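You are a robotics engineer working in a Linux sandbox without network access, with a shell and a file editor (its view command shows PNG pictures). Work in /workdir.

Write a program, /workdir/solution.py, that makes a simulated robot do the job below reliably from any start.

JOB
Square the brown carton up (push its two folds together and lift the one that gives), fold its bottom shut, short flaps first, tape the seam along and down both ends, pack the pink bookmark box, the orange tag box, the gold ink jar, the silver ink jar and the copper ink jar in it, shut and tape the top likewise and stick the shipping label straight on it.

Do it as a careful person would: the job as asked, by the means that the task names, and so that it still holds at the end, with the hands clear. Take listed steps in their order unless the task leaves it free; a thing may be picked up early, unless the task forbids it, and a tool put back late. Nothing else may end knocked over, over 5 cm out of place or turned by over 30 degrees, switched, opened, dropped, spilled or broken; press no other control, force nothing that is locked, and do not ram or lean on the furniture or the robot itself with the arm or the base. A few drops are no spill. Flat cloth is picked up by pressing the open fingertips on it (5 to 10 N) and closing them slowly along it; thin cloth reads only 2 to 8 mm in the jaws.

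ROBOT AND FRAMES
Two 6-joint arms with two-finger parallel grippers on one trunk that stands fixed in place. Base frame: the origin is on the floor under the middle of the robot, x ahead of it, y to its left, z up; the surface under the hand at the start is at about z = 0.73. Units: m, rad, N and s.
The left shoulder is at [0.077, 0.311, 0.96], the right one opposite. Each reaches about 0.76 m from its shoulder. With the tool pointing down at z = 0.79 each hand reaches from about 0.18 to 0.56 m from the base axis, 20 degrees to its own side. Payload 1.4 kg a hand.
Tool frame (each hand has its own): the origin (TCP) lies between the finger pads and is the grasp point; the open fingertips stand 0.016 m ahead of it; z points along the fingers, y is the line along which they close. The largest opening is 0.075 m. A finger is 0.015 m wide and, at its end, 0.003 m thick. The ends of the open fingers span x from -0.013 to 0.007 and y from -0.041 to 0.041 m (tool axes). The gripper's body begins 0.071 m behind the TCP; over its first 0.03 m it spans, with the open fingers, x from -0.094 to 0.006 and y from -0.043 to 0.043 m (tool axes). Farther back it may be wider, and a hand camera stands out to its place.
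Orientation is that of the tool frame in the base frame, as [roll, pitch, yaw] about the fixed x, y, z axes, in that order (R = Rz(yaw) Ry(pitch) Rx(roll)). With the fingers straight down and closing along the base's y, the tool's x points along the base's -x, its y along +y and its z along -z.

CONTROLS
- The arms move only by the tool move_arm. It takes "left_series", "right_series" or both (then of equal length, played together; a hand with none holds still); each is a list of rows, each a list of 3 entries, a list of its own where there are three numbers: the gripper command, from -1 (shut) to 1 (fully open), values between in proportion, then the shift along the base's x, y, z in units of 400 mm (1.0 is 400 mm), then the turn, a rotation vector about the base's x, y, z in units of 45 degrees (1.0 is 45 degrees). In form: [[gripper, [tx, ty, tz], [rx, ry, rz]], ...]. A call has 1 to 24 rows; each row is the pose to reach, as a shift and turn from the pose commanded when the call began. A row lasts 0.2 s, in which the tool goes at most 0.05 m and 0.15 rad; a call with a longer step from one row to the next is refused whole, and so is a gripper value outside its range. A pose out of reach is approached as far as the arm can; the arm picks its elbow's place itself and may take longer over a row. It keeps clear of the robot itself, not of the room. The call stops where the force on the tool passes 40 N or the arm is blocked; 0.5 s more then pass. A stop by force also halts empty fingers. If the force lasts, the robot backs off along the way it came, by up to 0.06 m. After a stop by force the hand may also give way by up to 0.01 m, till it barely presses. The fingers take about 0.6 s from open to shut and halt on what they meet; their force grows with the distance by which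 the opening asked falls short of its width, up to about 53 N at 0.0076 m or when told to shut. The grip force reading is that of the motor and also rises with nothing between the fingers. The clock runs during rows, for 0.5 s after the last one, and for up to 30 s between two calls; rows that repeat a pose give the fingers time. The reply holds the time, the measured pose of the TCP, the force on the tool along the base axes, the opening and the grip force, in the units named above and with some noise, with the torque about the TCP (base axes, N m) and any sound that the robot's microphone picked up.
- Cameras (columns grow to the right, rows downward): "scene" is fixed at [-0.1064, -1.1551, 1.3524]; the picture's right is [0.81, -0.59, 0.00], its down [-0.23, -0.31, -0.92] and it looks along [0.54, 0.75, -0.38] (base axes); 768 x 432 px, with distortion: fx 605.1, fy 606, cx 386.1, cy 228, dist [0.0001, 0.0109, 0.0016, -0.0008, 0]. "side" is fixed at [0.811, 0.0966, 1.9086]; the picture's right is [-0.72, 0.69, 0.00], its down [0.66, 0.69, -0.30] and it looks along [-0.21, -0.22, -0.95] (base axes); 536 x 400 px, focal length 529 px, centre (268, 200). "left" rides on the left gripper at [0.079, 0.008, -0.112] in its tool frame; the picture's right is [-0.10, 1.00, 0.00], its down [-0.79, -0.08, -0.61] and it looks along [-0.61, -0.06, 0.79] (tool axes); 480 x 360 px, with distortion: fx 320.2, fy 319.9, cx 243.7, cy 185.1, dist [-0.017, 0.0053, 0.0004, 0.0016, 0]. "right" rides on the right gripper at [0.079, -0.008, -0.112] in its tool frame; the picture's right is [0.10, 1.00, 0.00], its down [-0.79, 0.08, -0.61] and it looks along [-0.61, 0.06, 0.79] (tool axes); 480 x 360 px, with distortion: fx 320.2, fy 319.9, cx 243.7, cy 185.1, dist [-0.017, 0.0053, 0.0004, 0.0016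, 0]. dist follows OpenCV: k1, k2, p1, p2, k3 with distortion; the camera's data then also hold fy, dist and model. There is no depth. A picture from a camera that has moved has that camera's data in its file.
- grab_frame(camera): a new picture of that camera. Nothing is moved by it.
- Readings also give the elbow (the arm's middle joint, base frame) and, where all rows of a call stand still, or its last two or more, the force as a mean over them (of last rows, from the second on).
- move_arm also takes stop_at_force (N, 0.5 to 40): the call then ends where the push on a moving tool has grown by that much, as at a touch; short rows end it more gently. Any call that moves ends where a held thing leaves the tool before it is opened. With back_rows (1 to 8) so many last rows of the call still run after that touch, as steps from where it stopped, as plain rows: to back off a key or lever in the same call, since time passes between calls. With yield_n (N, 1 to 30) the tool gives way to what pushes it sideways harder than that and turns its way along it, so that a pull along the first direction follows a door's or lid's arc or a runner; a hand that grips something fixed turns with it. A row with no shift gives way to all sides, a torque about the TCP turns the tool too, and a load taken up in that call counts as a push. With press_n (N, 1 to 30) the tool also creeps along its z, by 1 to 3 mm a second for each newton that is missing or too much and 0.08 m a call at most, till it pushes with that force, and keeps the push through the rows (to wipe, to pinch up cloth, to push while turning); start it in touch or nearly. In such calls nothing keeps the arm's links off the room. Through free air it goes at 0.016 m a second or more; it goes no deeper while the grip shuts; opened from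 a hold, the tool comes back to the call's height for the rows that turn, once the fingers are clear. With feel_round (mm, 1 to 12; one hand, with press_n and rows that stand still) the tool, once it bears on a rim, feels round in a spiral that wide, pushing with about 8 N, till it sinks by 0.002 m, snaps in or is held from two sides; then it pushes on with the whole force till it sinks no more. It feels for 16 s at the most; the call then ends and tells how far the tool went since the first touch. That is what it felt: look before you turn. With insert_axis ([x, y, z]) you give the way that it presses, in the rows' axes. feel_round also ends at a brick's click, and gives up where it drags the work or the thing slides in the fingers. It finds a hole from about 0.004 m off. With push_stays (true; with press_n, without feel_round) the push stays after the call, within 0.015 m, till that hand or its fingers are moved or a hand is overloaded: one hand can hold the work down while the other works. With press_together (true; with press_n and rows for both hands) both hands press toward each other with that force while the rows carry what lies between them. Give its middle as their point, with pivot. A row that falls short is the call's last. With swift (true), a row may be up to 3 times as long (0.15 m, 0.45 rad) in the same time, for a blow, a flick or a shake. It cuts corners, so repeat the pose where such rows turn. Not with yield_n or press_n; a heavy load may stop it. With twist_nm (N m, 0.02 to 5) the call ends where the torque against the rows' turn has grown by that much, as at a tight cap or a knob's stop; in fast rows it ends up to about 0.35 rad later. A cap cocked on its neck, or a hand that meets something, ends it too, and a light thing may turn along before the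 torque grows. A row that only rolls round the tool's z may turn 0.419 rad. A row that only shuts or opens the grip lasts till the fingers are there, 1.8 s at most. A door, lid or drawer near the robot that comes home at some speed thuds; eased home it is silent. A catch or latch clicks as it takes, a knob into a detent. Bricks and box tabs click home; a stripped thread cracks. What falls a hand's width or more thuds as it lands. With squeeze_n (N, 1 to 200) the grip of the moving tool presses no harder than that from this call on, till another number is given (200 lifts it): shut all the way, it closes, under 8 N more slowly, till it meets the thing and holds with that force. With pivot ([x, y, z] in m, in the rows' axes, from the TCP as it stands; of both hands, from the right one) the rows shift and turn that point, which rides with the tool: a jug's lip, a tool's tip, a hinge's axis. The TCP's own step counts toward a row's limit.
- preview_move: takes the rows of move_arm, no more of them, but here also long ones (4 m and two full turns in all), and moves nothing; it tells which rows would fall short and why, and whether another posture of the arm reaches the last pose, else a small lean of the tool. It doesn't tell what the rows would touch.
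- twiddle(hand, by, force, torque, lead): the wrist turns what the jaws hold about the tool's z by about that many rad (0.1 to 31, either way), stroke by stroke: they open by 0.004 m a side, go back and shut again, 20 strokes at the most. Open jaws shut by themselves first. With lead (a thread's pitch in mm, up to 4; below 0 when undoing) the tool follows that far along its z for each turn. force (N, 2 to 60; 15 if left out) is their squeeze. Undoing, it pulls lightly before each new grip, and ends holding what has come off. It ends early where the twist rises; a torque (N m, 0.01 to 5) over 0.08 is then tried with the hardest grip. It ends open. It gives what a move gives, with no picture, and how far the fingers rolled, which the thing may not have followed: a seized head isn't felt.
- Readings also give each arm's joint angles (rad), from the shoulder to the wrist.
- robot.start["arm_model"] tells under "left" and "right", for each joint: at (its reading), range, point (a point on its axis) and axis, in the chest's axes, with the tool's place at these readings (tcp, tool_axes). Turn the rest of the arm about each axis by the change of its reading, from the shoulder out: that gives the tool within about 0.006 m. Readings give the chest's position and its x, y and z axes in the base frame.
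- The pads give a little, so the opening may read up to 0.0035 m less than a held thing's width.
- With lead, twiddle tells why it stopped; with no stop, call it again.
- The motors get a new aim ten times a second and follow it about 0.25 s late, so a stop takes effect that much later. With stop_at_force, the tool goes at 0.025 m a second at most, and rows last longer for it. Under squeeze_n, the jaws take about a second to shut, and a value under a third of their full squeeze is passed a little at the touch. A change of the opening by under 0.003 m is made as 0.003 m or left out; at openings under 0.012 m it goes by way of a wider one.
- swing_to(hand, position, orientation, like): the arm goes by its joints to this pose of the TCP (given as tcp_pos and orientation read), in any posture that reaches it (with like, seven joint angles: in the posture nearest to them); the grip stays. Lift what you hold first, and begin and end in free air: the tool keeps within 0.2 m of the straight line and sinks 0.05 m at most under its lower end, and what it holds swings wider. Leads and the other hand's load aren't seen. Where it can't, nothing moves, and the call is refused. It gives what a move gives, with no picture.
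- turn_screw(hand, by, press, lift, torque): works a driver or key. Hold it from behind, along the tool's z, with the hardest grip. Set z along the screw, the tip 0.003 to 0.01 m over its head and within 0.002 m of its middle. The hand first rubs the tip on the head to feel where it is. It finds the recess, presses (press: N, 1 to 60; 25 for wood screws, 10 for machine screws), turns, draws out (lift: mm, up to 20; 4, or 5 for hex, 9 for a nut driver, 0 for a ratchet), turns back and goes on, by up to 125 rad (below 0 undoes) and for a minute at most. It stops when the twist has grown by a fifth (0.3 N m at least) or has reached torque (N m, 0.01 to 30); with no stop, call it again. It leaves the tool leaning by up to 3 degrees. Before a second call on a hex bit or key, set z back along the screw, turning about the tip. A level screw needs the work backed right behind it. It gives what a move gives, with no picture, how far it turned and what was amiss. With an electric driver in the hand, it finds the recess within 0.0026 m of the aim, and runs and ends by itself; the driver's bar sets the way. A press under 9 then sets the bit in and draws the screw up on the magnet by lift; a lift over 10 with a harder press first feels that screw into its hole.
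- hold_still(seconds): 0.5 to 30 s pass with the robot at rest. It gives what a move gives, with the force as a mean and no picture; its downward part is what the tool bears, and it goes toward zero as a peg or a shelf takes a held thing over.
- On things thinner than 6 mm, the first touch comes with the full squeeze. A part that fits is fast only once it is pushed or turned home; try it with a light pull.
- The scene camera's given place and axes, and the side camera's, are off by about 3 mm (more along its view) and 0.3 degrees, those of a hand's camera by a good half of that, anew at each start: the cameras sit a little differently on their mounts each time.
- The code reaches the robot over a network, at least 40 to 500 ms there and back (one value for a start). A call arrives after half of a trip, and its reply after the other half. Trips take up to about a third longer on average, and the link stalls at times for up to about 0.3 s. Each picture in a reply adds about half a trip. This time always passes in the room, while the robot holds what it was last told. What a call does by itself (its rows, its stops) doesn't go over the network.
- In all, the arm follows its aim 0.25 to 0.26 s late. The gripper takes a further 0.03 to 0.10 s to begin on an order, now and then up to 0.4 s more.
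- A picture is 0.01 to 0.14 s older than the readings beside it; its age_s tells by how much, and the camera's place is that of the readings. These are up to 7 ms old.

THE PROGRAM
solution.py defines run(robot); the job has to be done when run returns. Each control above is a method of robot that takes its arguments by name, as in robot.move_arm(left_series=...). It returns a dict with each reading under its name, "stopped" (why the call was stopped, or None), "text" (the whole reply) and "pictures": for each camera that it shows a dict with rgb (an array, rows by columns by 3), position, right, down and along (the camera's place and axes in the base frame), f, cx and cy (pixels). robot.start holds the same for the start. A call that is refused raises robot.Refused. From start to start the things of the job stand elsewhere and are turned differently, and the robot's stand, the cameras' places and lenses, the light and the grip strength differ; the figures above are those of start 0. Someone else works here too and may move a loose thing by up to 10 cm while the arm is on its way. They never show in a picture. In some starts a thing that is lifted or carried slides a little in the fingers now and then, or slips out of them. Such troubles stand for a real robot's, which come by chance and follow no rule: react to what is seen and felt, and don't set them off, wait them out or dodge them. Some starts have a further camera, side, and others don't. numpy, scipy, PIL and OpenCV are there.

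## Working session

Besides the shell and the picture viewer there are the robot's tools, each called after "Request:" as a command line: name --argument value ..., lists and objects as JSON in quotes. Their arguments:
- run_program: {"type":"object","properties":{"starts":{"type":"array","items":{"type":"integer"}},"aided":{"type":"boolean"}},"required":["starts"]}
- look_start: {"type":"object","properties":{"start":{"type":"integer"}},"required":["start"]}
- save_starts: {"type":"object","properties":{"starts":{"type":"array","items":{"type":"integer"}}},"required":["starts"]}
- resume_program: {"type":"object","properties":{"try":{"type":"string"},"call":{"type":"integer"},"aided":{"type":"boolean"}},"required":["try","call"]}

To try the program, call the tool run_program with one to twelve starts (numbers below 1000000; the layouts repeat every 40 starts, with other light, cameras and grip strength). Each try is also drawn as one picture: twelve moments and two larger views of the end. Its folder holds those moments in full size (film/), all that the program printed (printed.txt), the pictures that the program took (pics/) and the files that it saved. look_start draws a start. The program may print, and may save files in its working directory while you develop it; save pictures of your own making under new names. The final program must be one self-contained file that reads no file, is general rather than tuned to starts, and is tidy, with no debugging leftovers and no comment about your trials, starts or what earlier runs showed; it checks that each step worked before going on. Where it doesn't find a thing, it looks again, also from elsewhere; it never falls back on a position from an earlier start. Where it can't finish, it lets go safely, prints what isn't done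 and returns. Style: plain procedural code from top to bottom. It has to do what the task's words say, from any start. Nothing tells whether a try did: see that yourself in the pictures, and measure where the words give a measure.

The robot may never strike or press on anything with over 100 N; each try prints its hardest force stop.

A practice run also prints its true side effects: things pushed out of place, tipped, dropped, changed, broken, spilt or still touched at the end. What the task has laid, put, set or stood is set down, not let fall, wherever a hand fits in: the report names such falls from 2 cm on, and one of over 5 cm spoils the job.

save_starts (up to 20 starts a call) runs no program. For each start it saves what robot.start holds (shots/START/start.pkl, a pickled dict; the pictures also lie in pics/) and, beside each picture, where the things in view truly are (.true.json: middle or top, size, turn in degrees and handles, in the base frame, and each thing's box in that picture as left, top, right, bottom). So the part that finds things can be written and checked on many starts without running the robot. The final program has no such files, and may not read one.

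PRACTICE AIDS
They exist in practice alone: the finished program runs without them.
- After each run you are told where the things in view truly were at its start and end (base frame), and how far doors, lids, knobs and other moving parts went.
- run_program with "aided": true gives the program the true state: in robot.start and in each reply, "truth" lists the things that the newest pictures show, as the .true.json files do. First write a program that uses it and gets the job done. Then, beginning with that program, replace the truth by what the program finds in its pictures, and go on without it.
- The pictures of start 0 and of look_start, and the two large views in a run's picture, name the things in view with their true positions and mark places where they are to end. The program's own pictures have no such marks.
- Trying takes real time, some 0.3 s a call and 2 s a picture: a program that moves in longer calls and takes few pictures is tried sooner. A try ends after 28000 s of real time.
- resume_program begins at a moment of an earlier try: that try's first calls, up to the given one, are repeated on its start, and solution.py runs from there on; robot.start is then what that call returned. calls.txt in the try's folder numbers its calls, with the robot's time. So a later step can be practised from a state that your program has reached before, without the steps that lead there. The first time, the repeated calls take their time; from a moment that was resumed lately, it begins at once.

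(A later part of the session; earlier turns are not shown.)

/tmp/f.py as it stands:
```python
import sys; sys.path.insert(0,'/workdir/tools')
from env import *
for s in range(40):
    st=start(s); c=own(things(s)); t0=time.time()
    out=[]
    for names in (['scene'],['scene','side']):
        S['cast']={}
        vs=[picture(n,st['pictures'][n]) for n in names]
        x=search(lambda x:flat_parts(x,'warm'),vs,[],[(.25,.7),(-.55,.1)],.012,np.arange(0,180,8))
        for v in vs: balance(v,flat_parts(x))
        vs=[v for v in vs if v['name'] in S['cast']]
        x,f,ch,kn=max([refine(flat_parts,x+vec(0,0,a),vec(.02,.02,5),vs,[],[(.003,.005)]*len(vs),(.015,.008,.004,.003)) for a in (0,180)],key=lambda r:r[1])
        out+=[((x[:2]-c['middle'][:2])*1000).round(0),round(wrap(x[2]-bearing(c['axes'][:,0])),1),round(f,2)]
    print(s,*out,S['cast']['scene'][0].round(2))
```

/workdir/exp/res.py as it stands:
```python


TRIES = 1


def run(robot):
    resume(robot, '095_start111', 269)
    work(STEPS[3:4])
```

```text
truly, at the start (base frame, m): pink bookmark box middle [0.285, 0.005, 0.746], turned -90.0 degrees; brown carton inside top [0.364, -0.295, 0.808], turned -52.0 degrees; orange tag box middle [0.37, 0.005, 0.75], turned -90.0 degrees; gold ink jar middle [0.448, 0.069, 0.754], turned -90.0 degrees; silver ink jar middle [0.448, 0.005, 0.754], turned -90.0 degrees; copper ink jar middle [0.448, -0.059, 0.754], turned -90.0 degrees; shipping label middle [0.58, -0.073, 0.805], turned -83.0 degrees; brown carton left bottom flap middle [0.311, -0.293, 0.738], turned to 0.0 degrees (shut 90.0, open 0.0); brown carton front bottom flap middle [0.329, -0.323, 0.732], turned to 0.0 degrees (shut 90.0, open 0.0); brown carton left wall middle [0.377, -0.24, 0.738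], turned to 2.0 degrees (shut 90.0, open 0.0); brown carton back bottom flap middle [0.423, -0.44, 0.741], turned to 0.0 degrees (shut 90.0, open 0.0); brown carton back wall middle [0.492, -0.385, 0.741], turned to 178.0 degrees (shut 90.0, open 0.0); brown carton left top flap middle [0.444, -0.187, 0.738], turned to 0.0 degrees (shut 90.0, open 0.0); brown carton front top flap middle [0.468, -0.212, 0.732], turned to 0.0 degrees (shut 90.0, open 0.0); brown carton right bottom flap middle [0.448, -0.465, 0.734], turned to -0.0 degrees (shut 90.0, open 0.0); brown carton right wall middle [0.514, -0.412, 0.734], turned to 2.0 degrees (shut 90.0, open 0.0)
truly, at the end (base frame, m): brown carton middle [0.506, -0.203, 0.782], turned -48.0 degrees; pink bookmark box middle [0.494, -0.241, 0.749], turned 134.0 degrees; orange tag box middle [0.462, -0.31, 0.753], turned 132.0 degrees; silver ink jar middle [0.49, -0.26, 0.781], turned -145.0 degrees; copper ink jar middle [0.472, -0.321, 0.789], turned -146.0 degrees; shipping label middle [0.473, -0.233, 0.836], turned -135.0 degrees; brown carton back top flap middle [0.421, -0.281, 0.833], turned to 90.0 degrees (shut 90.0, open 0.0); brown carton back wall middle [0.393, -0.307, 0.782], turned to 90.8 degrees (shut 90.0, open 0.0); brown carton right top flap middle [0.498, -0.31, 0.829], turned to 89.8 degrees (shut 90.0, open 0.0); brown carton right wall middle [0.524, -0.338, 0.782], turned to 89.2 degrees (shut 90.0, open 0.0); brown carton front top flap middle [0.477, -0.228, 0.833], turned to 90.1 degrees (shut 90.0, open 0.0); brown carton back bottom flap middle [0.421, -0.281, 0.732], turned to 90.0 degrees (shut 90.0, open 0.0); brown carton right bottom flap middle [0.498, -0.31, 0.735], turned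 to 89.7 degrees (shut 90.0, open 0.0); orange t-shirt middle [0.601, 0.253, 0.766], its own corners (two of the hem, then the upper outer ends) [[0.605, 0.174, 0.735], [0.597, 0.246, 0.735], [0.699, 0.302, 0.735], [0.524, 0.198, 0.735]], the middle of its top edge [0.624, 0.337, 0.739], 21% lying open; brown carton left wall middle [0.374, -0.172, 0.782], turned to 89.2 degrees (shut 90.0, open 0.0); shirt basket middle [0.61, 0.25, 0.772], turned 0.0 degrees
truly, parts that move: brown carton left bottom flap turns from 90 (shut) to 0 (open) degrees: 0 at the start, -2.1 to 101.6 on the way, 89.7 at the end; brown carton front bottom flap turns from 90 (shut) to 0 (open) degrees: 0 at the start, -1.3 to 90.4 on the way, 90 at the end; brown carton left wall turns from 90 (shut) to 0 (open) degrees: 2 at the start, 2 to 135 on the way, 89.2 at the end; brown carton back bottom flap turns from 90 (shut) to 0 (open) degrees: 0 at the start, -16.7 to 90.3 on the way, 90 at the end; brown carton back wall turns from 90 (shut) to 0 (open) degrees: 178 at the start, 45 to 178 on the way, 90.8 at the end; brown carton left top flap turns from 90 (shut) to 0 (open) degrees: 0 at the start, -0.6 to 172 on the way, 91.3 at the end; brown carton front top flap turns from 90 (shut) to 0 (open) degrees: 0 at the start, 0 to 90.3 on the way, 90.1 at the end; brown carton right bottom flap turns from 90 (shut) to 0 (open) degrees: -0 at the start, -5.1 to 172 on the way, 89.7 at the end
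While shutting and taping the bottom: the fingers missed the flap.
While shutting and taping the bottom: the long flaps do not go down.
The carton is packed, taped and labelled.

start 275: the program ran to its end; ended at 1780 s after 875 calls; force stops 0; side effects: none; picture: runs/109_start275/film.png
truly, at the start (base frame, m): brown carton middle [0.415, -0.155, 0.732], turned -82.0 degrees; pink bookmark box middle [0.392, 0.08, 0.746], turned -85.0 degrees; brown carton inside top [0.37, -0.161, 0.808], turned -82.0 degrees; orange tag box middle [0.477, 0.087, 0.75], turned -85.0 degrees; gold ink jar middle [0.549, 0.158, 0.754], turned -85.0 degrees; silver ink jar middle [0.555, 0.094, 0.754], turned -85.0 degrees; copper ink jar middle [0.56, 0.03, 0.754], turned -85.0 degrees; shipping label middle [0.672, 0.033, 0.805], turned -72.0 degrees; brown carton left bottom flap middle [0.325, -0.133, 0.738], turned to 0.0 degrees (shut 90.0, open 0.0); brown carton front bottom flap middle [0.327, -0.168, 0.732], turned to 0.0 degrees (shut 90.0, open 0.0); brown carton left wall middle [0.409, -0.12, 0.738], turned to 2.0 degrees (shut 90.0, open 0.0); brown carton back bottom flap middle [0.349, -0.316, 0.741], turned to 0.0 degrees (shut 90.0, open 0.0); brown carton left top flap middle [0.493, -0.108, 0.738], turned to 0.0 degrees (shut 90.0, open 0.0); brown carton back wall middle [0.436, -0.303, 0.741], turned to 178.0 degrees (shut 90.0, open 0.0); brown carton right bottom flap middle [0.358, -0.35, 0.734], turned to -0.0 degrees (shut 90.0, open 0.0); brown carton front top flap middle [0.502, -0.142, 0.732], turned to 0.0 degrees (shut 90.0, open 0.0)
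truly, at the end (base frame, m): brown carton middle [0.493, -0.152, 0.782], turned -34.0 degrees; pink bookmark box middle [0.491, -0.193, 0.749], turned 150.0 degrees; brown carton inside top [0.451, -0.216, 0.738], turned -34.0 degrees; orange tag box middle [0.475, -0.263, 0.753], turned -35.0 degrees; gold ink jar middle [0.526, -0.236, 0.781], turned -125.0 degrees; silver ink jar middle [0.492, -0.212, 0.781], turned 174.0 degrees; copper ink jar middle [0.484, -0.273, 0.789], turned -158.0 degrees; shipping label middle [0.483, -0.182, 0.835], turned -132.0 degrees; brown carton back top flap middle [0.433, -0.251, 0.833], turned to 89.8 degrees (shut 90.0, open 0.0); brown carton back wall middle [0.412, -0.283, 0.782], turned to 92.1 degrees (shut 90.0, open 0.0); brown carton right top flap middle [0.513, -0.259, 0.829], turned to 89.9 degrees (shut 90.0, open 0.0); brown carton left top flap middle [0.392, -0.175, 0.828], turned to 92.3 degrees (shut 90.0, open 0.0); brown carton front top flap middle [0.472, -0.184, 0.833], turned to 90.2 degrees (shut 90.0, open 0.0); brown carton right wall middle [0.546, -0.28, 0.782], turned to 87.9 degrees (shut 90.0, open 0.0); red tape gun middle [0.515, -0.572, 0.759], turned 9.0 degrees; brown carton back bottom flap middle [0.433, -0.251, 0.732], turned to 90.0 degrees (shut 90.0, open 0.0)
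truly, parts that move: brown carton left bottom flap turns from 90 (shut) to 0 (open) degrees: 0 at the start, -0.8 to 90.6 on the way, 89.7 at the end; brown carton front bottom flap turns from 90 (shut) to 0 (open) degrees: 0 at the start, 0 to 90.3 on the way, 90 at the end; brown carton left wall turns from 90 (shut) to 0 (open) degrees: 2 at the start, 2 to 135 on the way, 87.9 at the end; brown carton back bottom flap turns from 90 (shut) to 0 (open) degrees: 0 at the start, -0.9 to 90.3 on the way, 90 at the end; brown carton left top flap turns from 90 (shut) to 0 (open) degrees: 0 at the start, -2.8 to 172 on the way, 92.3 at the end; brown carton back wall turns from 90 (shut) to 0 (open) degrees: 178 at the start, 45 to 178 on the way, 92.1 at the end; brown carton right bottom flap turns from 90 (shut) to 0 (open) degrees: -0 at the start, -2.9 to 172 on the way, 89.7 at the end; brown carton front top flap turns from 90 (shut) to 0 (open) degrees: 0 at the start, -2 to 90.3 on the way, 90.2 at the end
The carton is packed, taped and labelled.

start 276: the program ran to its end; ended at 2049 s after 1033 calls; force stops 0; side effects: none; picture: runs/109_start276/film.png
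truly, at the start (base frame, m): pink bookmark box middle [0.435, 0.105, 0.746], turned -90.0 degrees; brown carton inside top [0.465, -0.155, 0.808], turned -90.0 degrees; orange tag box middle [0.52, 0.105, 0.75], turned -90.0 degrees; gold ink jar middle [0.598, 0.169, 0.754], turned -90.0 degrees; silver ink jar middle [0.598, 0.105, 0.754], turned -90.0 degrees; copper ink jar middle [0.598, 0.041, 0.754], turned -90.0 degrees; shipping label middle [0.727, 0.04, 0.805], turned -90.0 degrees; brown carton front bottom flap middle [0.421, -0.155, 0.732], turned to 0.0 degrees (shut 90.0, open 0.0); brown carton left bottom flap middle [0.425, -0.12, 0.738], turned to 0.0 degrees (shut 90.0, open 0.0); brown carton back bottom flap middle [0.421, -0.305, 0.741], turned to 0.0 degrees (shut 90.0, open 0.0); brown carton right bottom flap middle [0.425, -0.34, 0.734], turned to -0.0 degrees (shut 90.0, open 0.0); brown carton left wall middle [0.51, -0.12, 0.738], turned to 2.0 degrees (shut 90.0, open 0.0); brown carton back wall middle [0.51, -0.305, 0.741], turned to 178.0 degrees (shut 90.0, open 0.0); brown carton right wall middle [0.51, -0.34, 0.734], turned to 2.0 degrees (shut 90.0, open 0.0); brown carton left top flap middle [0.595, -0.12, 0.738], turned to 0.0 degrees (shut 90.0, open 0.0); brown carton front top flap middle [0.599, -0.155, 0.732], turned to 0.0 degrees (shut 90.0, open 0.0)
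truly, at the end (base frame, m): brown carton middle [0.523, -0.149, 0.782], turned -44.0 degrees; pink bookmark box middle [0.504, -0.193, 0.749], turned -45.0 degrees; orange tag box middle [0.482, -0.257, 0.753], turned -44.0 degrees; gold ink jar middle [0.544, -0.235, 0.781], turned 178.0 degrees; silver ink jar middle [0.51, -0.206, 0.781], turned 155.0 degrees; copper ink jar middle [0.492, -0.264, 0.789], turned -171.0 degrees; shipping label middle [0.484, -0.187, 0.836], turned -135.0 degrees; brown carton back top flap middle [0.441, -0.23, 0.833], turned to 90.0 degrees (shut 90.0, open 0.0); brown carton back wall middle [0.414, -0.258, 0.782], turned to 88.7 degrees (shut 90.0, open 0.0); brown carton right top flap middle [0.523, -0.254, 0.829], turned to 89.9 degrees (shut 90.0, open 0.0); brown carton right wall middle [0.549, -0.281, 0.782], turned to 91.3 degrees (shut 90.0, open 0.0); brown carton front top flap middle [0.496, -0.177, 0.833], turned to 90.3 degrees (shut 90.0, open 0.0); brown carton back bottom flap middle [0.441, -0.23, 0.732], turned to 90.0 degrees (shut 90.0, open 0.0); brown carton right bottom flap middle [0.523, -0.254, 0.735], turned to 89.7 degrees (shut 90.0, open 0.0); red tape gun middle [0.58, -0.555, 0.759], turned 9.0 degrees; brown carton left wall middle [0.388, -0.127, 0.782], turned to 91.3 degrees (shut 90.0, open 0.0)
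truly, parts that move: brown carton front bottom flap turns from 90 (shut) to 0 (open) degrees: 0 at the start, 0 to 90.4 on the way, 90 at the end; brown carton left bottom flap turns from 90 (shut) to 0 (open) degrees: 0 at the start, -1 to 102.2 on the way, 89.7 at the end; brown carton back bottom flap turns from 90 (shut) to 0 (open) degrees: 0 at the start, -8.2 to 90.3 on the way, 90 at the end; brown carton right bottom flap turns from 90 (shut) to 0 (open) degrees: -0 at the start, -4.1 to 172 on the way, 89.7 at the end; brown carton left wall turns from 90 (shut) to 0 (open) degrees: 2 at the start, 2 to 135 on the way, 91.3 at the end; brown carton back wall turns from 90 (shut) to 0 (open) degrees: 178 at the start, 45 to 178 on the way, 88.7 at the end; brown carton right wall turns from 90 (shut) to 0 (open) degrees: 2 at the start, 2 to 135 on the way, 91.3 at the end; brown carton left top flap turns from 90 (shut) to 0 (open) degrees: 0 at the start, -4.6 to 172 on the way, 92.2 at the end
While shutting and taping the bottom: the tape does not run down both ends.
While shutting and taping the bottom: the fingers missed the flap.
While shutting and taping the bottom: the fingers missed the flap.
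The carton is packed, taped and labelled.

start 277: the program ran to its end; ended at 1792 s after 856 calls; force stops 0; side effects: none; picture: runs/109_start277/film.png
truly, at the start (base frame, m): brown carton middle [0.46, -0.155, 0.732], turned -90.0 degrees; pink bookmark box middle [0.385, 0.105, 0.746], turned -90.0 degrees; brown carton inside top [0.415, -0.155, 0.808], turned -90.0 degrees; orange tag box middle [0.47, 0.105, 0.75], turned -90.0 degrees; gold ink jar middle [0.548, 0.169, 0.754], turned -90.0 degrees; silver ink jar middle [0.548, 0.105, 0.754], turned -90.0 degrees; copper ink jar middle [0.548, 0.041, 0.754], turned -90.0 degrees; shipping label middle [0.677, 0.04, 0.805], turned -90.0 degrees; brown carton front bottom flap middle [0.371, -0.155, 0.732], turned to 0.0 degrees (shut 90.0, open 0.0); brown carton left bottom flap middle [0.375, -0.12, 0.738], turned to 0.0 degrees (shut 90.0, open 0.0); brown carton back bottom flap middle [0.371, -0.305, 0.741], turned to 0.0 degrees (shut 90.0, open 0.0); brown carton left wall middle [0.46, -0.12, 0.738], turned to 2.0 degrees (shut 90.0, open 0.0); brown carton back wall middle [0.46, -0.305, 0.741], turned to 178.0 degrees (shut 90.0, open 0.0); brown carton right bottom flap middle [0.375, -0.34, 0.734], turned to -0.0 degrees (shut 90.0, open 0.0); brown carton right wall middle [0.46, -0.34, 0.734], turned to 2.0 degrees (shut 90.0, open 0.0); brown carton left top flap middle [0.545, -0.12, 0.738], turned to 0.0 degrees (shut 90.0, open 0.0)
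truly, at the end (base frame, m): brown carton middle [0.511, -0.144, 0.782], turned -47.0 degrees; pink bookmark box middle [0.498, -0.184, 0.749], turned 132.0 degrees; brown carton inside top [0.455, -0.196, 0.738], turned -47.0 degrees; orange tag box middle [0.464, -0.249, 0.753], turned 133.0 degrees; gold ink jar middle [0.531, -0.236, 0.781], turned 143.0 degrees; silver ink jar middle [0.501, -0.207, 0.781], turned 123.0 degrees; copper ink jar middle [0.478, -0.26, 0.789], turned -159.0 degrees; shipping label middle [0.475, -0.175, 0.835], turned -137.0 degrees; brown carton back top flap middle [0.428, -0.224, 0.833], turned to 90.0 degrees (shut 90.0, open 0.0); brown carton back wall middle [0.399, -0.25, 0.782], turned to 90.8 degrees (shut 90.0, open 0.0); brown carton right top flap middle [0.505, -0.251, 0.829], turned to 89.9 degrees (shut 90.0, open 0.0); brown carton right wall middle [0.531, -0.279, 0.782], turned to 89.2 degrees (shut 90.0, open 0.0); red tape gun middle [0.53, -0.55, 0.759], turned 10.0 degrees; brown carton front top flap middle [0.483, -0.17, 0.833], turned to 90.3 degrees (shut 90.0, open 0.0); brown carton left top flap middle [0.406, -0.142, 0.828], turned to 92.2 degrees (shut 90.0, open 0.0); brown carton back bottom flap middle [0.427, -0.224, 0.732], turned to 90.0 degrees (shut 90.0, open 0.0)
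truly, parts that move: brown carton front bottom flap turns from 90 (shut) to 0 (open) degrees: 0 at the start, 0 to 90.3 on the way, 90 at the end; brown carton left bottom flap turns from 90 (shut) to 0 (open) degrees: 0 at the start, -0.7 to 93.7 on the way, 89.7 at the end; brown carton back bottom flap turns from 90 (shut) to 0 (open) degrees: 0 at the start, -2.4 to 90 on the way, 90 at the end; brown carton left wall turns from 90 (shut) to 0 (open) degrees: 2 at the start, 2 to 135 on the way, 89.2 at the end; brown carton back wall turns from 90 (shut) to 0 (open) degrees: 178 at the start, 45 to 178 on the way, 90.8 at the end; brown carton right bottom flap turns from 90 (shut) to 0 (open) degrees: -0 at the start, -4.4 to 172 on the way, 89.7 at the end; brown carton right wall turns from 90 (shut) to 0 (open) degrees: 2 at the start, 2 to 135 on the way, 89.2 at the end; brown carton left top flap turns from 90 (shut) to 0 (open) degrees: 0 at the start, -4 to 172 on the way, 92.2 at the end
While packing the orange tag box: the orange tag box was moved.
The carton is packed, taped and labelled.

start 278: the program ran to its end; ended at 1696 s after 811 calls; force stops 4, the hardest at 44 N; side effects: carton left top is still touched; carton back top is still touched; picture: runs/109_start278/film.png
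truly, at the start (base frame, m): brown carton middle [0.51, -0.155, 0.732], turned -90.0 degrees; pink bookmark box middle [0.435, 0.105, 0.746], turned -90.0 degrees; brown carton inside top [0.465, -0.155, 0.808], turned -90.0 degrees; orange tag box middle [0.52, 0.105, 0.75], turned -90.0 degrees; gold ink jar middle [0.598, 0.169, 0.754], turned -90.0 degrees; silver ink jar middle [0.598, 0.105, 0.754], turned -90.0 degrees; copper ink jar middle [0.598, 0.041, 0.754], turned -90.0 degrees; shipping label middle [0.727, 0.04, 0.805], turned -90.0 degrees; brown carton front bottom flap middle [0.421, -0.155, 0.732], turned to 0.0 degrees (shut 90.0, open 0.0); brown carton left bottom flap middle [0.425, -0.12, 0.738], turned to 0.0 degrees (shut 90.0, open 0.0); brown carton back bottom flap middle [0.421, -0.305, 0.741], turned to 0.0 degrees (shut 90.0, open 0.0); brown carton right bottom flap middle [0.425, -0.34, 0.734], turned to -0.0 degrees (shut 90.0, open 0.0); brown carton left wall middle [0.51, -0.12, 0.738], turned to 2.0 degrees (shut 90.0, open 0.0); brown carton back wall middle [0.51, -0.305, 0.741], turned to 178.0 degrees (shut 90.0, open 0.0); brown carton right wall middle [0.51, -0.34, 0.734], turned to 2.0 degrees (shut 90.0, open 0.0); brown carton left top flap middle [0.595, -0.12, 0.738], turned to 0.0 degrees (shut 90.0, open 0.0)
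truly, at the end (base frame, m): brown carton middle [0.351, -0.08, 0.798], turned -90.0 degrees; pink bookmark box middle [0.309, -0.092, 0.734], turned 90.0 degrees; orange tag box middle [0.26, -0.125, 0.708], turned 90.0 degrees; gold ink jar middle [0.285, -0.08, 0.756], turned -149.0 degrees; silver ink jar middle [0.251, -0.024, 0.707], turned -170.0 degrees; copper ink jar middle [0.234, -0.115, 0.734], turned 169.0 degrees; shipping label middle [0.727, 0.04, 0.805], turned -90.0 degrees; red tape gun middle [0.423, -0.6, 0.759], turned 44.0 degrees; brown carton right top flap middle [0.243, -0.21, 0.825], turned to -31.7 degrees (shut 90.0, open 0.0); brown carton right wall middle [0.285, -0.19, 0.758], turned to 90.9 degrees (shut 90.0, open 0.0); brown carton front top flap middle [0.304, -0.08, 0.874], turned to -0.4 degrees (shut 90.0, open 0.0); brown carton left top flap middle [0.241, 0.033, 0.83], turned to 1.0 degrees (shut 90.0, open 0.0); order tray middle [0.518, 0.105, 0.735], turned -89.0 degrees; brown carton left wall middle [0.285, 0.033, 0.758], turned to 90.9 degrees (shut 90.0, open 0.0); orange t-shirt middle [0.751, 0.353, 0.766], its own corners (two of the hem, then the upper outer ends) [[0.755, 0.274, 0.735], [0.747, 0.346, 0.735], [0.849, 0.402, 0.735], [0.674, 0.298, 0.735]], the middle of its top edge [0.774, 0.437, 0.739], 21% lying open
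truly, parts that move: brown carton front bottom flap turns from 90 (shut) to 0 (open) degrees: 0 at the start, 0 to 90.3 on the way, 90 at the end; brown carton left bottom flap turns from 90 (shut) to 0 (open) degrees: 0 at the start, -0.2 to 96.2 on the way, 89.7 at the end; brown carton back bottom flap turns from 90 (shut) to 0 (open) degrees: 0 at the start, -2.9 to 90.3 on the way, 90 at the end; brown carton right bottom flap turns from 90 (shut) to 0 (open) degrees: -0 at the start, -3.6 to 172 on the way, 89.7 at the end; brown carton left wall turns from 90 (shut) to 0 (open) degrees: 2 at the start, 2 to 135 on the way, 90.9 at the end; brown carton back wall turns from 90 (shut) to 0 (open) degrees: 178 at the start, 45 to 178 on the way, 89.1 at the end; brown carton right wall turns from 90 (shut) to 0 (open) degrees: 2 at the start, 2 to 135 on the way, 90.9 at the end; brown carton left top flap turns from 90 (shut) to 0 (open) degrees: 0 at the start, -2.3 to 3.8 on the way, 1 at the end
While squaring the carton up: the fold does not give.
While packing the gold ink jar: the fingers missed the gold ink jar.
While packing the gold ink jar: the fingers missed the gold ink jar.
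While packing the gold ink jar: the gold ink jar was moved.
While shutting and taping the top: the carton is not as it should be.
While shutting and taping the top: the carton is not as it should be.
While shutting and taping the top: the carton is not as it should be.
While shutting and taping the top: the carton is not as it should be.
While shutting and taping the top: the carton is not as it should be.
While shutting and taping the top: the carton is not as it should be.
Not done: shutting and taping the top; taking the label; laying the label on; rubbing the label on; putting the tape gun back.

start 279: the program ran to its end; ended at 1881 s after 880 calls; force stops 0; side effects: none; picture: runs/109_start279/film.png
truly, at the start (base frame, m): brown carton middle [0.46, -0.155, 0.732], turned -90.0 degrees; pink bookmark box middle [0.385, 0.105, 0.746], turned -90.0 degrees; brown carton inside top [0.415, -0.155, 0.808], turned -90.0 degrees; orange tag box middle [0.47, 0.105, 0.75], turned -90.0 degrees; gold ink jar middle [0.548, 0.169, 0.754], turned -90.0 degrees; silver ink jar middle [0.548, 0.105, 0.754], turned -90.0 degrees; copper ink jar middle [0.548, 0.041, 0.754], turned -90.0 degrees; shipping label middle [0.677, 0.04, 0.805], turned -90.0 degrees; order tray middle [0.465, 0.105, 0.735], turned -90.0 degrees; brown carton left bottom flap middle [0.375, -0.12, 0.738], turned to 0.0 degrees (shut 90.0, open 0.0); brown carton front bottom flap middle [0.371, -0.155, 0.732], turned to 0.0 degrees (shut 90.0, open 0.0); brown carton left wall middle [0.46, -0.12, 0.738], turned to 2.0 degrees (shut 90.0, open 0.0); brown carton back bottom flap middle [0.371, -0.305, 0.741], turned to 0.0 degrees (shut 90.0, open 0.0);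 brown carton right bottom flap middle [0.375, -0.34, 0.734], turned to -0.0 degrees (shut 90.0, open 0.0); brown carton back wall middle [0.46, -0.305, 0.741], turned to 178.0 degrees (shut 90.0, open 0.0); brown carton left top flap middle [0.545, -0.12, 0.738], turned to 0.0 degrees (shut 90.0, open 0.0)
truly, at the end (base frame, m): brown carton middle [0.517, -0.137, 0.782], turned -42.0 degrees; pink bookmark box middle [0.504, -0.176, 0.749], turned 137.0 degrees; brown carton inside top [0.466, -0.194, 0.738], turned -42.0 degrees; orange tag box middle [0.483, -0.248, 0.753], turned -43.0 degrees; gold ink jar middle [0.492, -0.25, 0.789], turned -169.0 degrees; silver ink jar middle [0.508, -0.195, 0.781], turned 101.0 degrees; copper ink jar middle [0.537, -0.223, 0.781], turned -140.0 degrees; shipping label middle [0.479, -0.177, 0.835], turned -134.0 degrees; brown carton back top flap middle [0.442, -0.225, 0.833], turned to 89.9 degrees (shut 90.0, open 0.0); brown carton back wall middle [0.416, -0.253, 0.782], turned to 91.4 degrees (shut 90.0, open 0.0); brown carton right top flap middle [0.521, -0.245, 0.829], turned to 89.9 degrees (shut 90.0, open 0.0); red tape gun middle [0.53, -0.552, 0.759], turned 10.0 degrees; brown carton right wall middle [0.549, -0.271, 0.782], turned to 88.6 degrees (shut 90.0, open 0.0); brown carton left top flap middle [0.413, -0.145, 0.827], turned to 93.0 degrees (shut 90.0, open 0.0); brown carton front top flap middle [0.491, -0.165, 0.833], turned to 90.2 degrees (shut 90.0, open 0.0); brown carton back bottom flap middle [0.442, -0.225, 0.732], turned to 90.0 degrees (shut 90.0, open 0.0)
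truly, parts that move: brown carton left bottom flap turns from 90 (shut) to 0 (open) degrees: 0 at the start, -3 to 95.4 on the way, 89.7 at the end; brown carton front bottom flap turns from 90 (shut) to 0 (open) degrees: 0 at the start, -0.9 to 90.3 on the way, 90 at the end; brown carton left wall turns from 90 (shut) to 0 (open) degrees: 2 at the start, 2 to 135 on the way, 88.6 at the end; brown carton back bottom flap turns from 90 (shut) to 0 (open) degrees: 0 at the start, -1.7 to 90.3 on the way, 90 at the end; brown carton right bottom flap turns from 90 (shut) to 0 (open) degrees: -0 at the start, -5 to 172 on the way, 89.7 at the end; brown carton back wall turns from 90 (shut) to 0 (open) degrees: 178 at the start, 45 to 178 on the way, 91.4 at the end; brown carton left top flap turns from 90 (shut) to 0 (open) degrees: 0 at the start, -2 to 172 on the way, 93 at the end; brown carton right wall turns from 90 (shut) to 0 (open) degrees: 2 at the start, 2 to 135 on the way, 88.6 at the end
While packing the copper ink jar: the left arm was stopped on its way.
While rubbing the label on: the label is not on the carton.
While rubbing the label on: the label is not on the carton.
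The carton is packed, taped and labelled.

start 283: the program ran to its end; ended at 1560 s after 816 calls; force stops 0; side effects: none; picture: runs/109_start283/film.png
truly, at the start (base frame, m): brown carton middle [0.407, -0.175, 0.732], turned -95.0 degrees; pink bookmark box middle [0.293, 0.115, 0.746], turned -91.0 degrees; brown carton inside top [0.363, -0.171, 0.808], turned -95.0 degrees; orange tag box middle [0.378, 0.114, 0.75], turned -91.0 degrees; gold ink jar middle [0.457, 0.177, 0.754], turned -91.0 degrees; silver ink jar middle [0.456, 0.113, 0.754], turned -91.0 degrees; copper ink jar middle [0.456, 0.049, 0.754], turned -91.0 degrees; shipping label middle [0.568, 0.048, 0.805], turned -95.0 degrees; brown carton left bottom flap middle [0.326, -0.132, 0.738], turned to 0.0 degrees (shut 90.0, open 0.0); brown carton front bottom flap middle [0.319, -0.167, 0.732], turned to 0.0 degrees (shut 90.0, open 0.0); brown carton left wall middle [0.41, -0.14, 0.738], turned to 2.0 degrees (shut 90.0, open 0.0); brown carton back bottom flap middle [0.304, -0.316, 0.741], turned to 0.0 degrees (shut 90.0, open 0.0); brown carton back wall middle [0.393, -0.324, 0.741], turned to 178.0 degrees (shut 90.0, open 0.0); brown carton left top flap middle [0.495, -0.148, 0.738], turned to 0.0 degrees (shut 90.0, open 0.0); brown carton front top flap middle [0.495, -0.183, 0.732], turned to 0.0 degrees (shut 90.0, open 0.0); brown carton back top flap middle [0.481, -0.333, 0.741], turned to 0.0 degrees (shut 90.0, open 0.0)
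truly, at the end (base frame, m): brown carton middle [0.486, -0.138, 0.782], turned -40.0 degrees; pink bookmark box middle [0.47, -0.18, 0.749], turned 140.0 degrees; orange tag box middle [0.439, -0.238, 0.752], turned 137.0 degrees; shipping label middle [0.453, -0.179, 0.836], turned -130.0 degrees; brown carton back top flap middle [0.415, -0.229, 0.833], turned to 90.0 degrees (shut 90.0, open 0.0); red tape gun middle [0.388, -0.586, 0.759], turned 12.0 degrees; brown carton back wall middle [0.391, -0.259, 0.782], turned to 91.7 degrees (shut 90.0, open 0.0); brown carton right top flap middle [0.494, -0.247, 0.829], turned to 90.0 degrees (shut 90.0, open 0.0); brown carton right wall middle [0.524, -0.27, 0.782], turned to 88.3 degrees (shut 90.0, open 0.0); orange t-shirt middle [0.601, 0.353, 0.766], its own corners (two of the hem, then the upper outer ends) [[0.605, 0.274, 0.735], [0.597, 0.346, 0.735], [0.699, 0.402, 0.735], [0.524, 0.298, 0.735]], the middle of its top edge [0.624, 0.437, 0.739], 21% lying open; brown carton front top flap middle [0.462, -0.167, 0.833], turned to 90.3 degrees (shut 90.0, open 0.0); brown carton left top flap middle [0.383, -0.15, 0.828], turned to 92.2 degrees (shut 90.0, open 0.0); shirt basket middle [0.61, 0.35, 0.772], turned 0.0 degrees; brown carton back bottom flap middle [0.415, -0.229, 0.732], turned to 90.0 degrees (shut 90.0, open 0.0); brown carton right bottom flap middle [0.494, -0.247, 0.735], turned to 89.7 degrees (shut 90.0, open 0.0); order tray middle [0.373, 0.114, 0.735], turned -91.0 degrees
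truly, parts that move: brown carton left bottom flap turns from 90 (shut) to 0 (open) degrees: 0 at the start, 0 to 115 on the way, 89.7 at the end; brown carton front bottom flap turns from 90 (shut) to 0 (open) degrees: 0 at the start, -1.3 to 90.3 on the way, 90 at the end; brown carton left wall turns from 90 (shut) to 0 (open) degrees: 2 at the start, 2 to 135 on the way, 88.3 at the end; brown carton back bottom flap turns from 90 (shut) to 0 (open) degrees: 0 at the start, -5.9 to 90.3 on the way, 90 at the end; brown carton back wall turns from 90 (shut) to 0 (open) degrees: 178 at the start, 45 to 178 on the way, 91.7 at the end; brown carton left top flap turns from 90 (shut) to 0 (open) degrees: 0 at the start, -3.9 to 172 on the way, 92.2 at the end; brown carton front top flap turns from 90 (shut) to 0 (open) degrees: 0 at the start, -2.2 to 90.3 on the way, 90.3 at the end; brown carton back top flap turns from 90 (shut) to 0 (open) degrees: 0 at the start, -1.4 to 90.3 on the way, 90 at the end
The carton is packed, taped and labelled.
```

```bash
cd /workdir; ls; wc -l src/*.py exp/*.py; cat m.sh r.sh
```

```text
__pycache__
cl.sh
exp
last.sh
lg.sh
m.sh
mk.sh
mv.sh
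old
pics
r.sh
runs
sees.sh
shots
solution.py
sq.sh
src
start0
tools
v
   584 src/base.py
    75 src/carton.py
    74 src/dbg.py
   195 src/flaps.py
   200 src/gun.py
    96 src/label.py
    74 src/main.py
   183 src/pack.py
   252 src/see.py
   230 src/square.py
   142 src/survey.py
   263 src/things.py
   110 src/turn.py
    10 exp/a1.py
     7 exp/a10.py
    10 exp/a2.py
    16 exp/a3.py
    33 exp/a4.py
    13 exp/a5.py
    13 exp/a6.py
    14 exp/a7.py
     8 exp/a8.py
    20 exp/a9.py
    19 exp/c1.py
    10 exp/c2.py
    53 exp/common.py
    23 exp/e1.py
    36 exp/e2.py
    19 exp/e3.py
    35 exp/e4.py
    23 exp/e5.py
    27 exp/f1.py
    63 exp/fs.py
     8 exp/full.py
    13 exp/g1.py
    28 exp/g2.py
    20 exp/g3.py
    26 exp/oor.py
    20 exp/p1.py
    23 exp/pf.py
     8 exp/res.py
    25 exp/s1.py
    10 exp/s2.py
    15 exp/s3.py
    37 exp/s4.py
    44 exp/s5.py
    43 exp/s6.py
    38 exp/s7.py
    40 exp/s8.py
    49 exp/s9.py
     7 exp/sq.py
    32 exp/sq_edge.py
    37 exp/sq_t.py
     8 exp/sqx.py
    10 exp/t1.py
    22 exp/tp.py
    72 exp/view.py
  3565 total
#!/bin/bash
cd /workdir; ./mk.sh src/base.py src/dbg.py src/carton.py exp/common.py $(for f in see things survey square turn flaps gun pack label main; do [ -f src/$f.py ] && echo src/$f.py; done) exp/$1.py
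#!/bin/bash
# r.sh run n first last : builds a program that resumes there with these steps
cd /workdir; cat > exp/res.py <<E


TRIES = ${5:-2}


def run(robot):
    resume(robot, '$1', $2)
    work(STEPS[$3:$4])
E
./m.sh res
```

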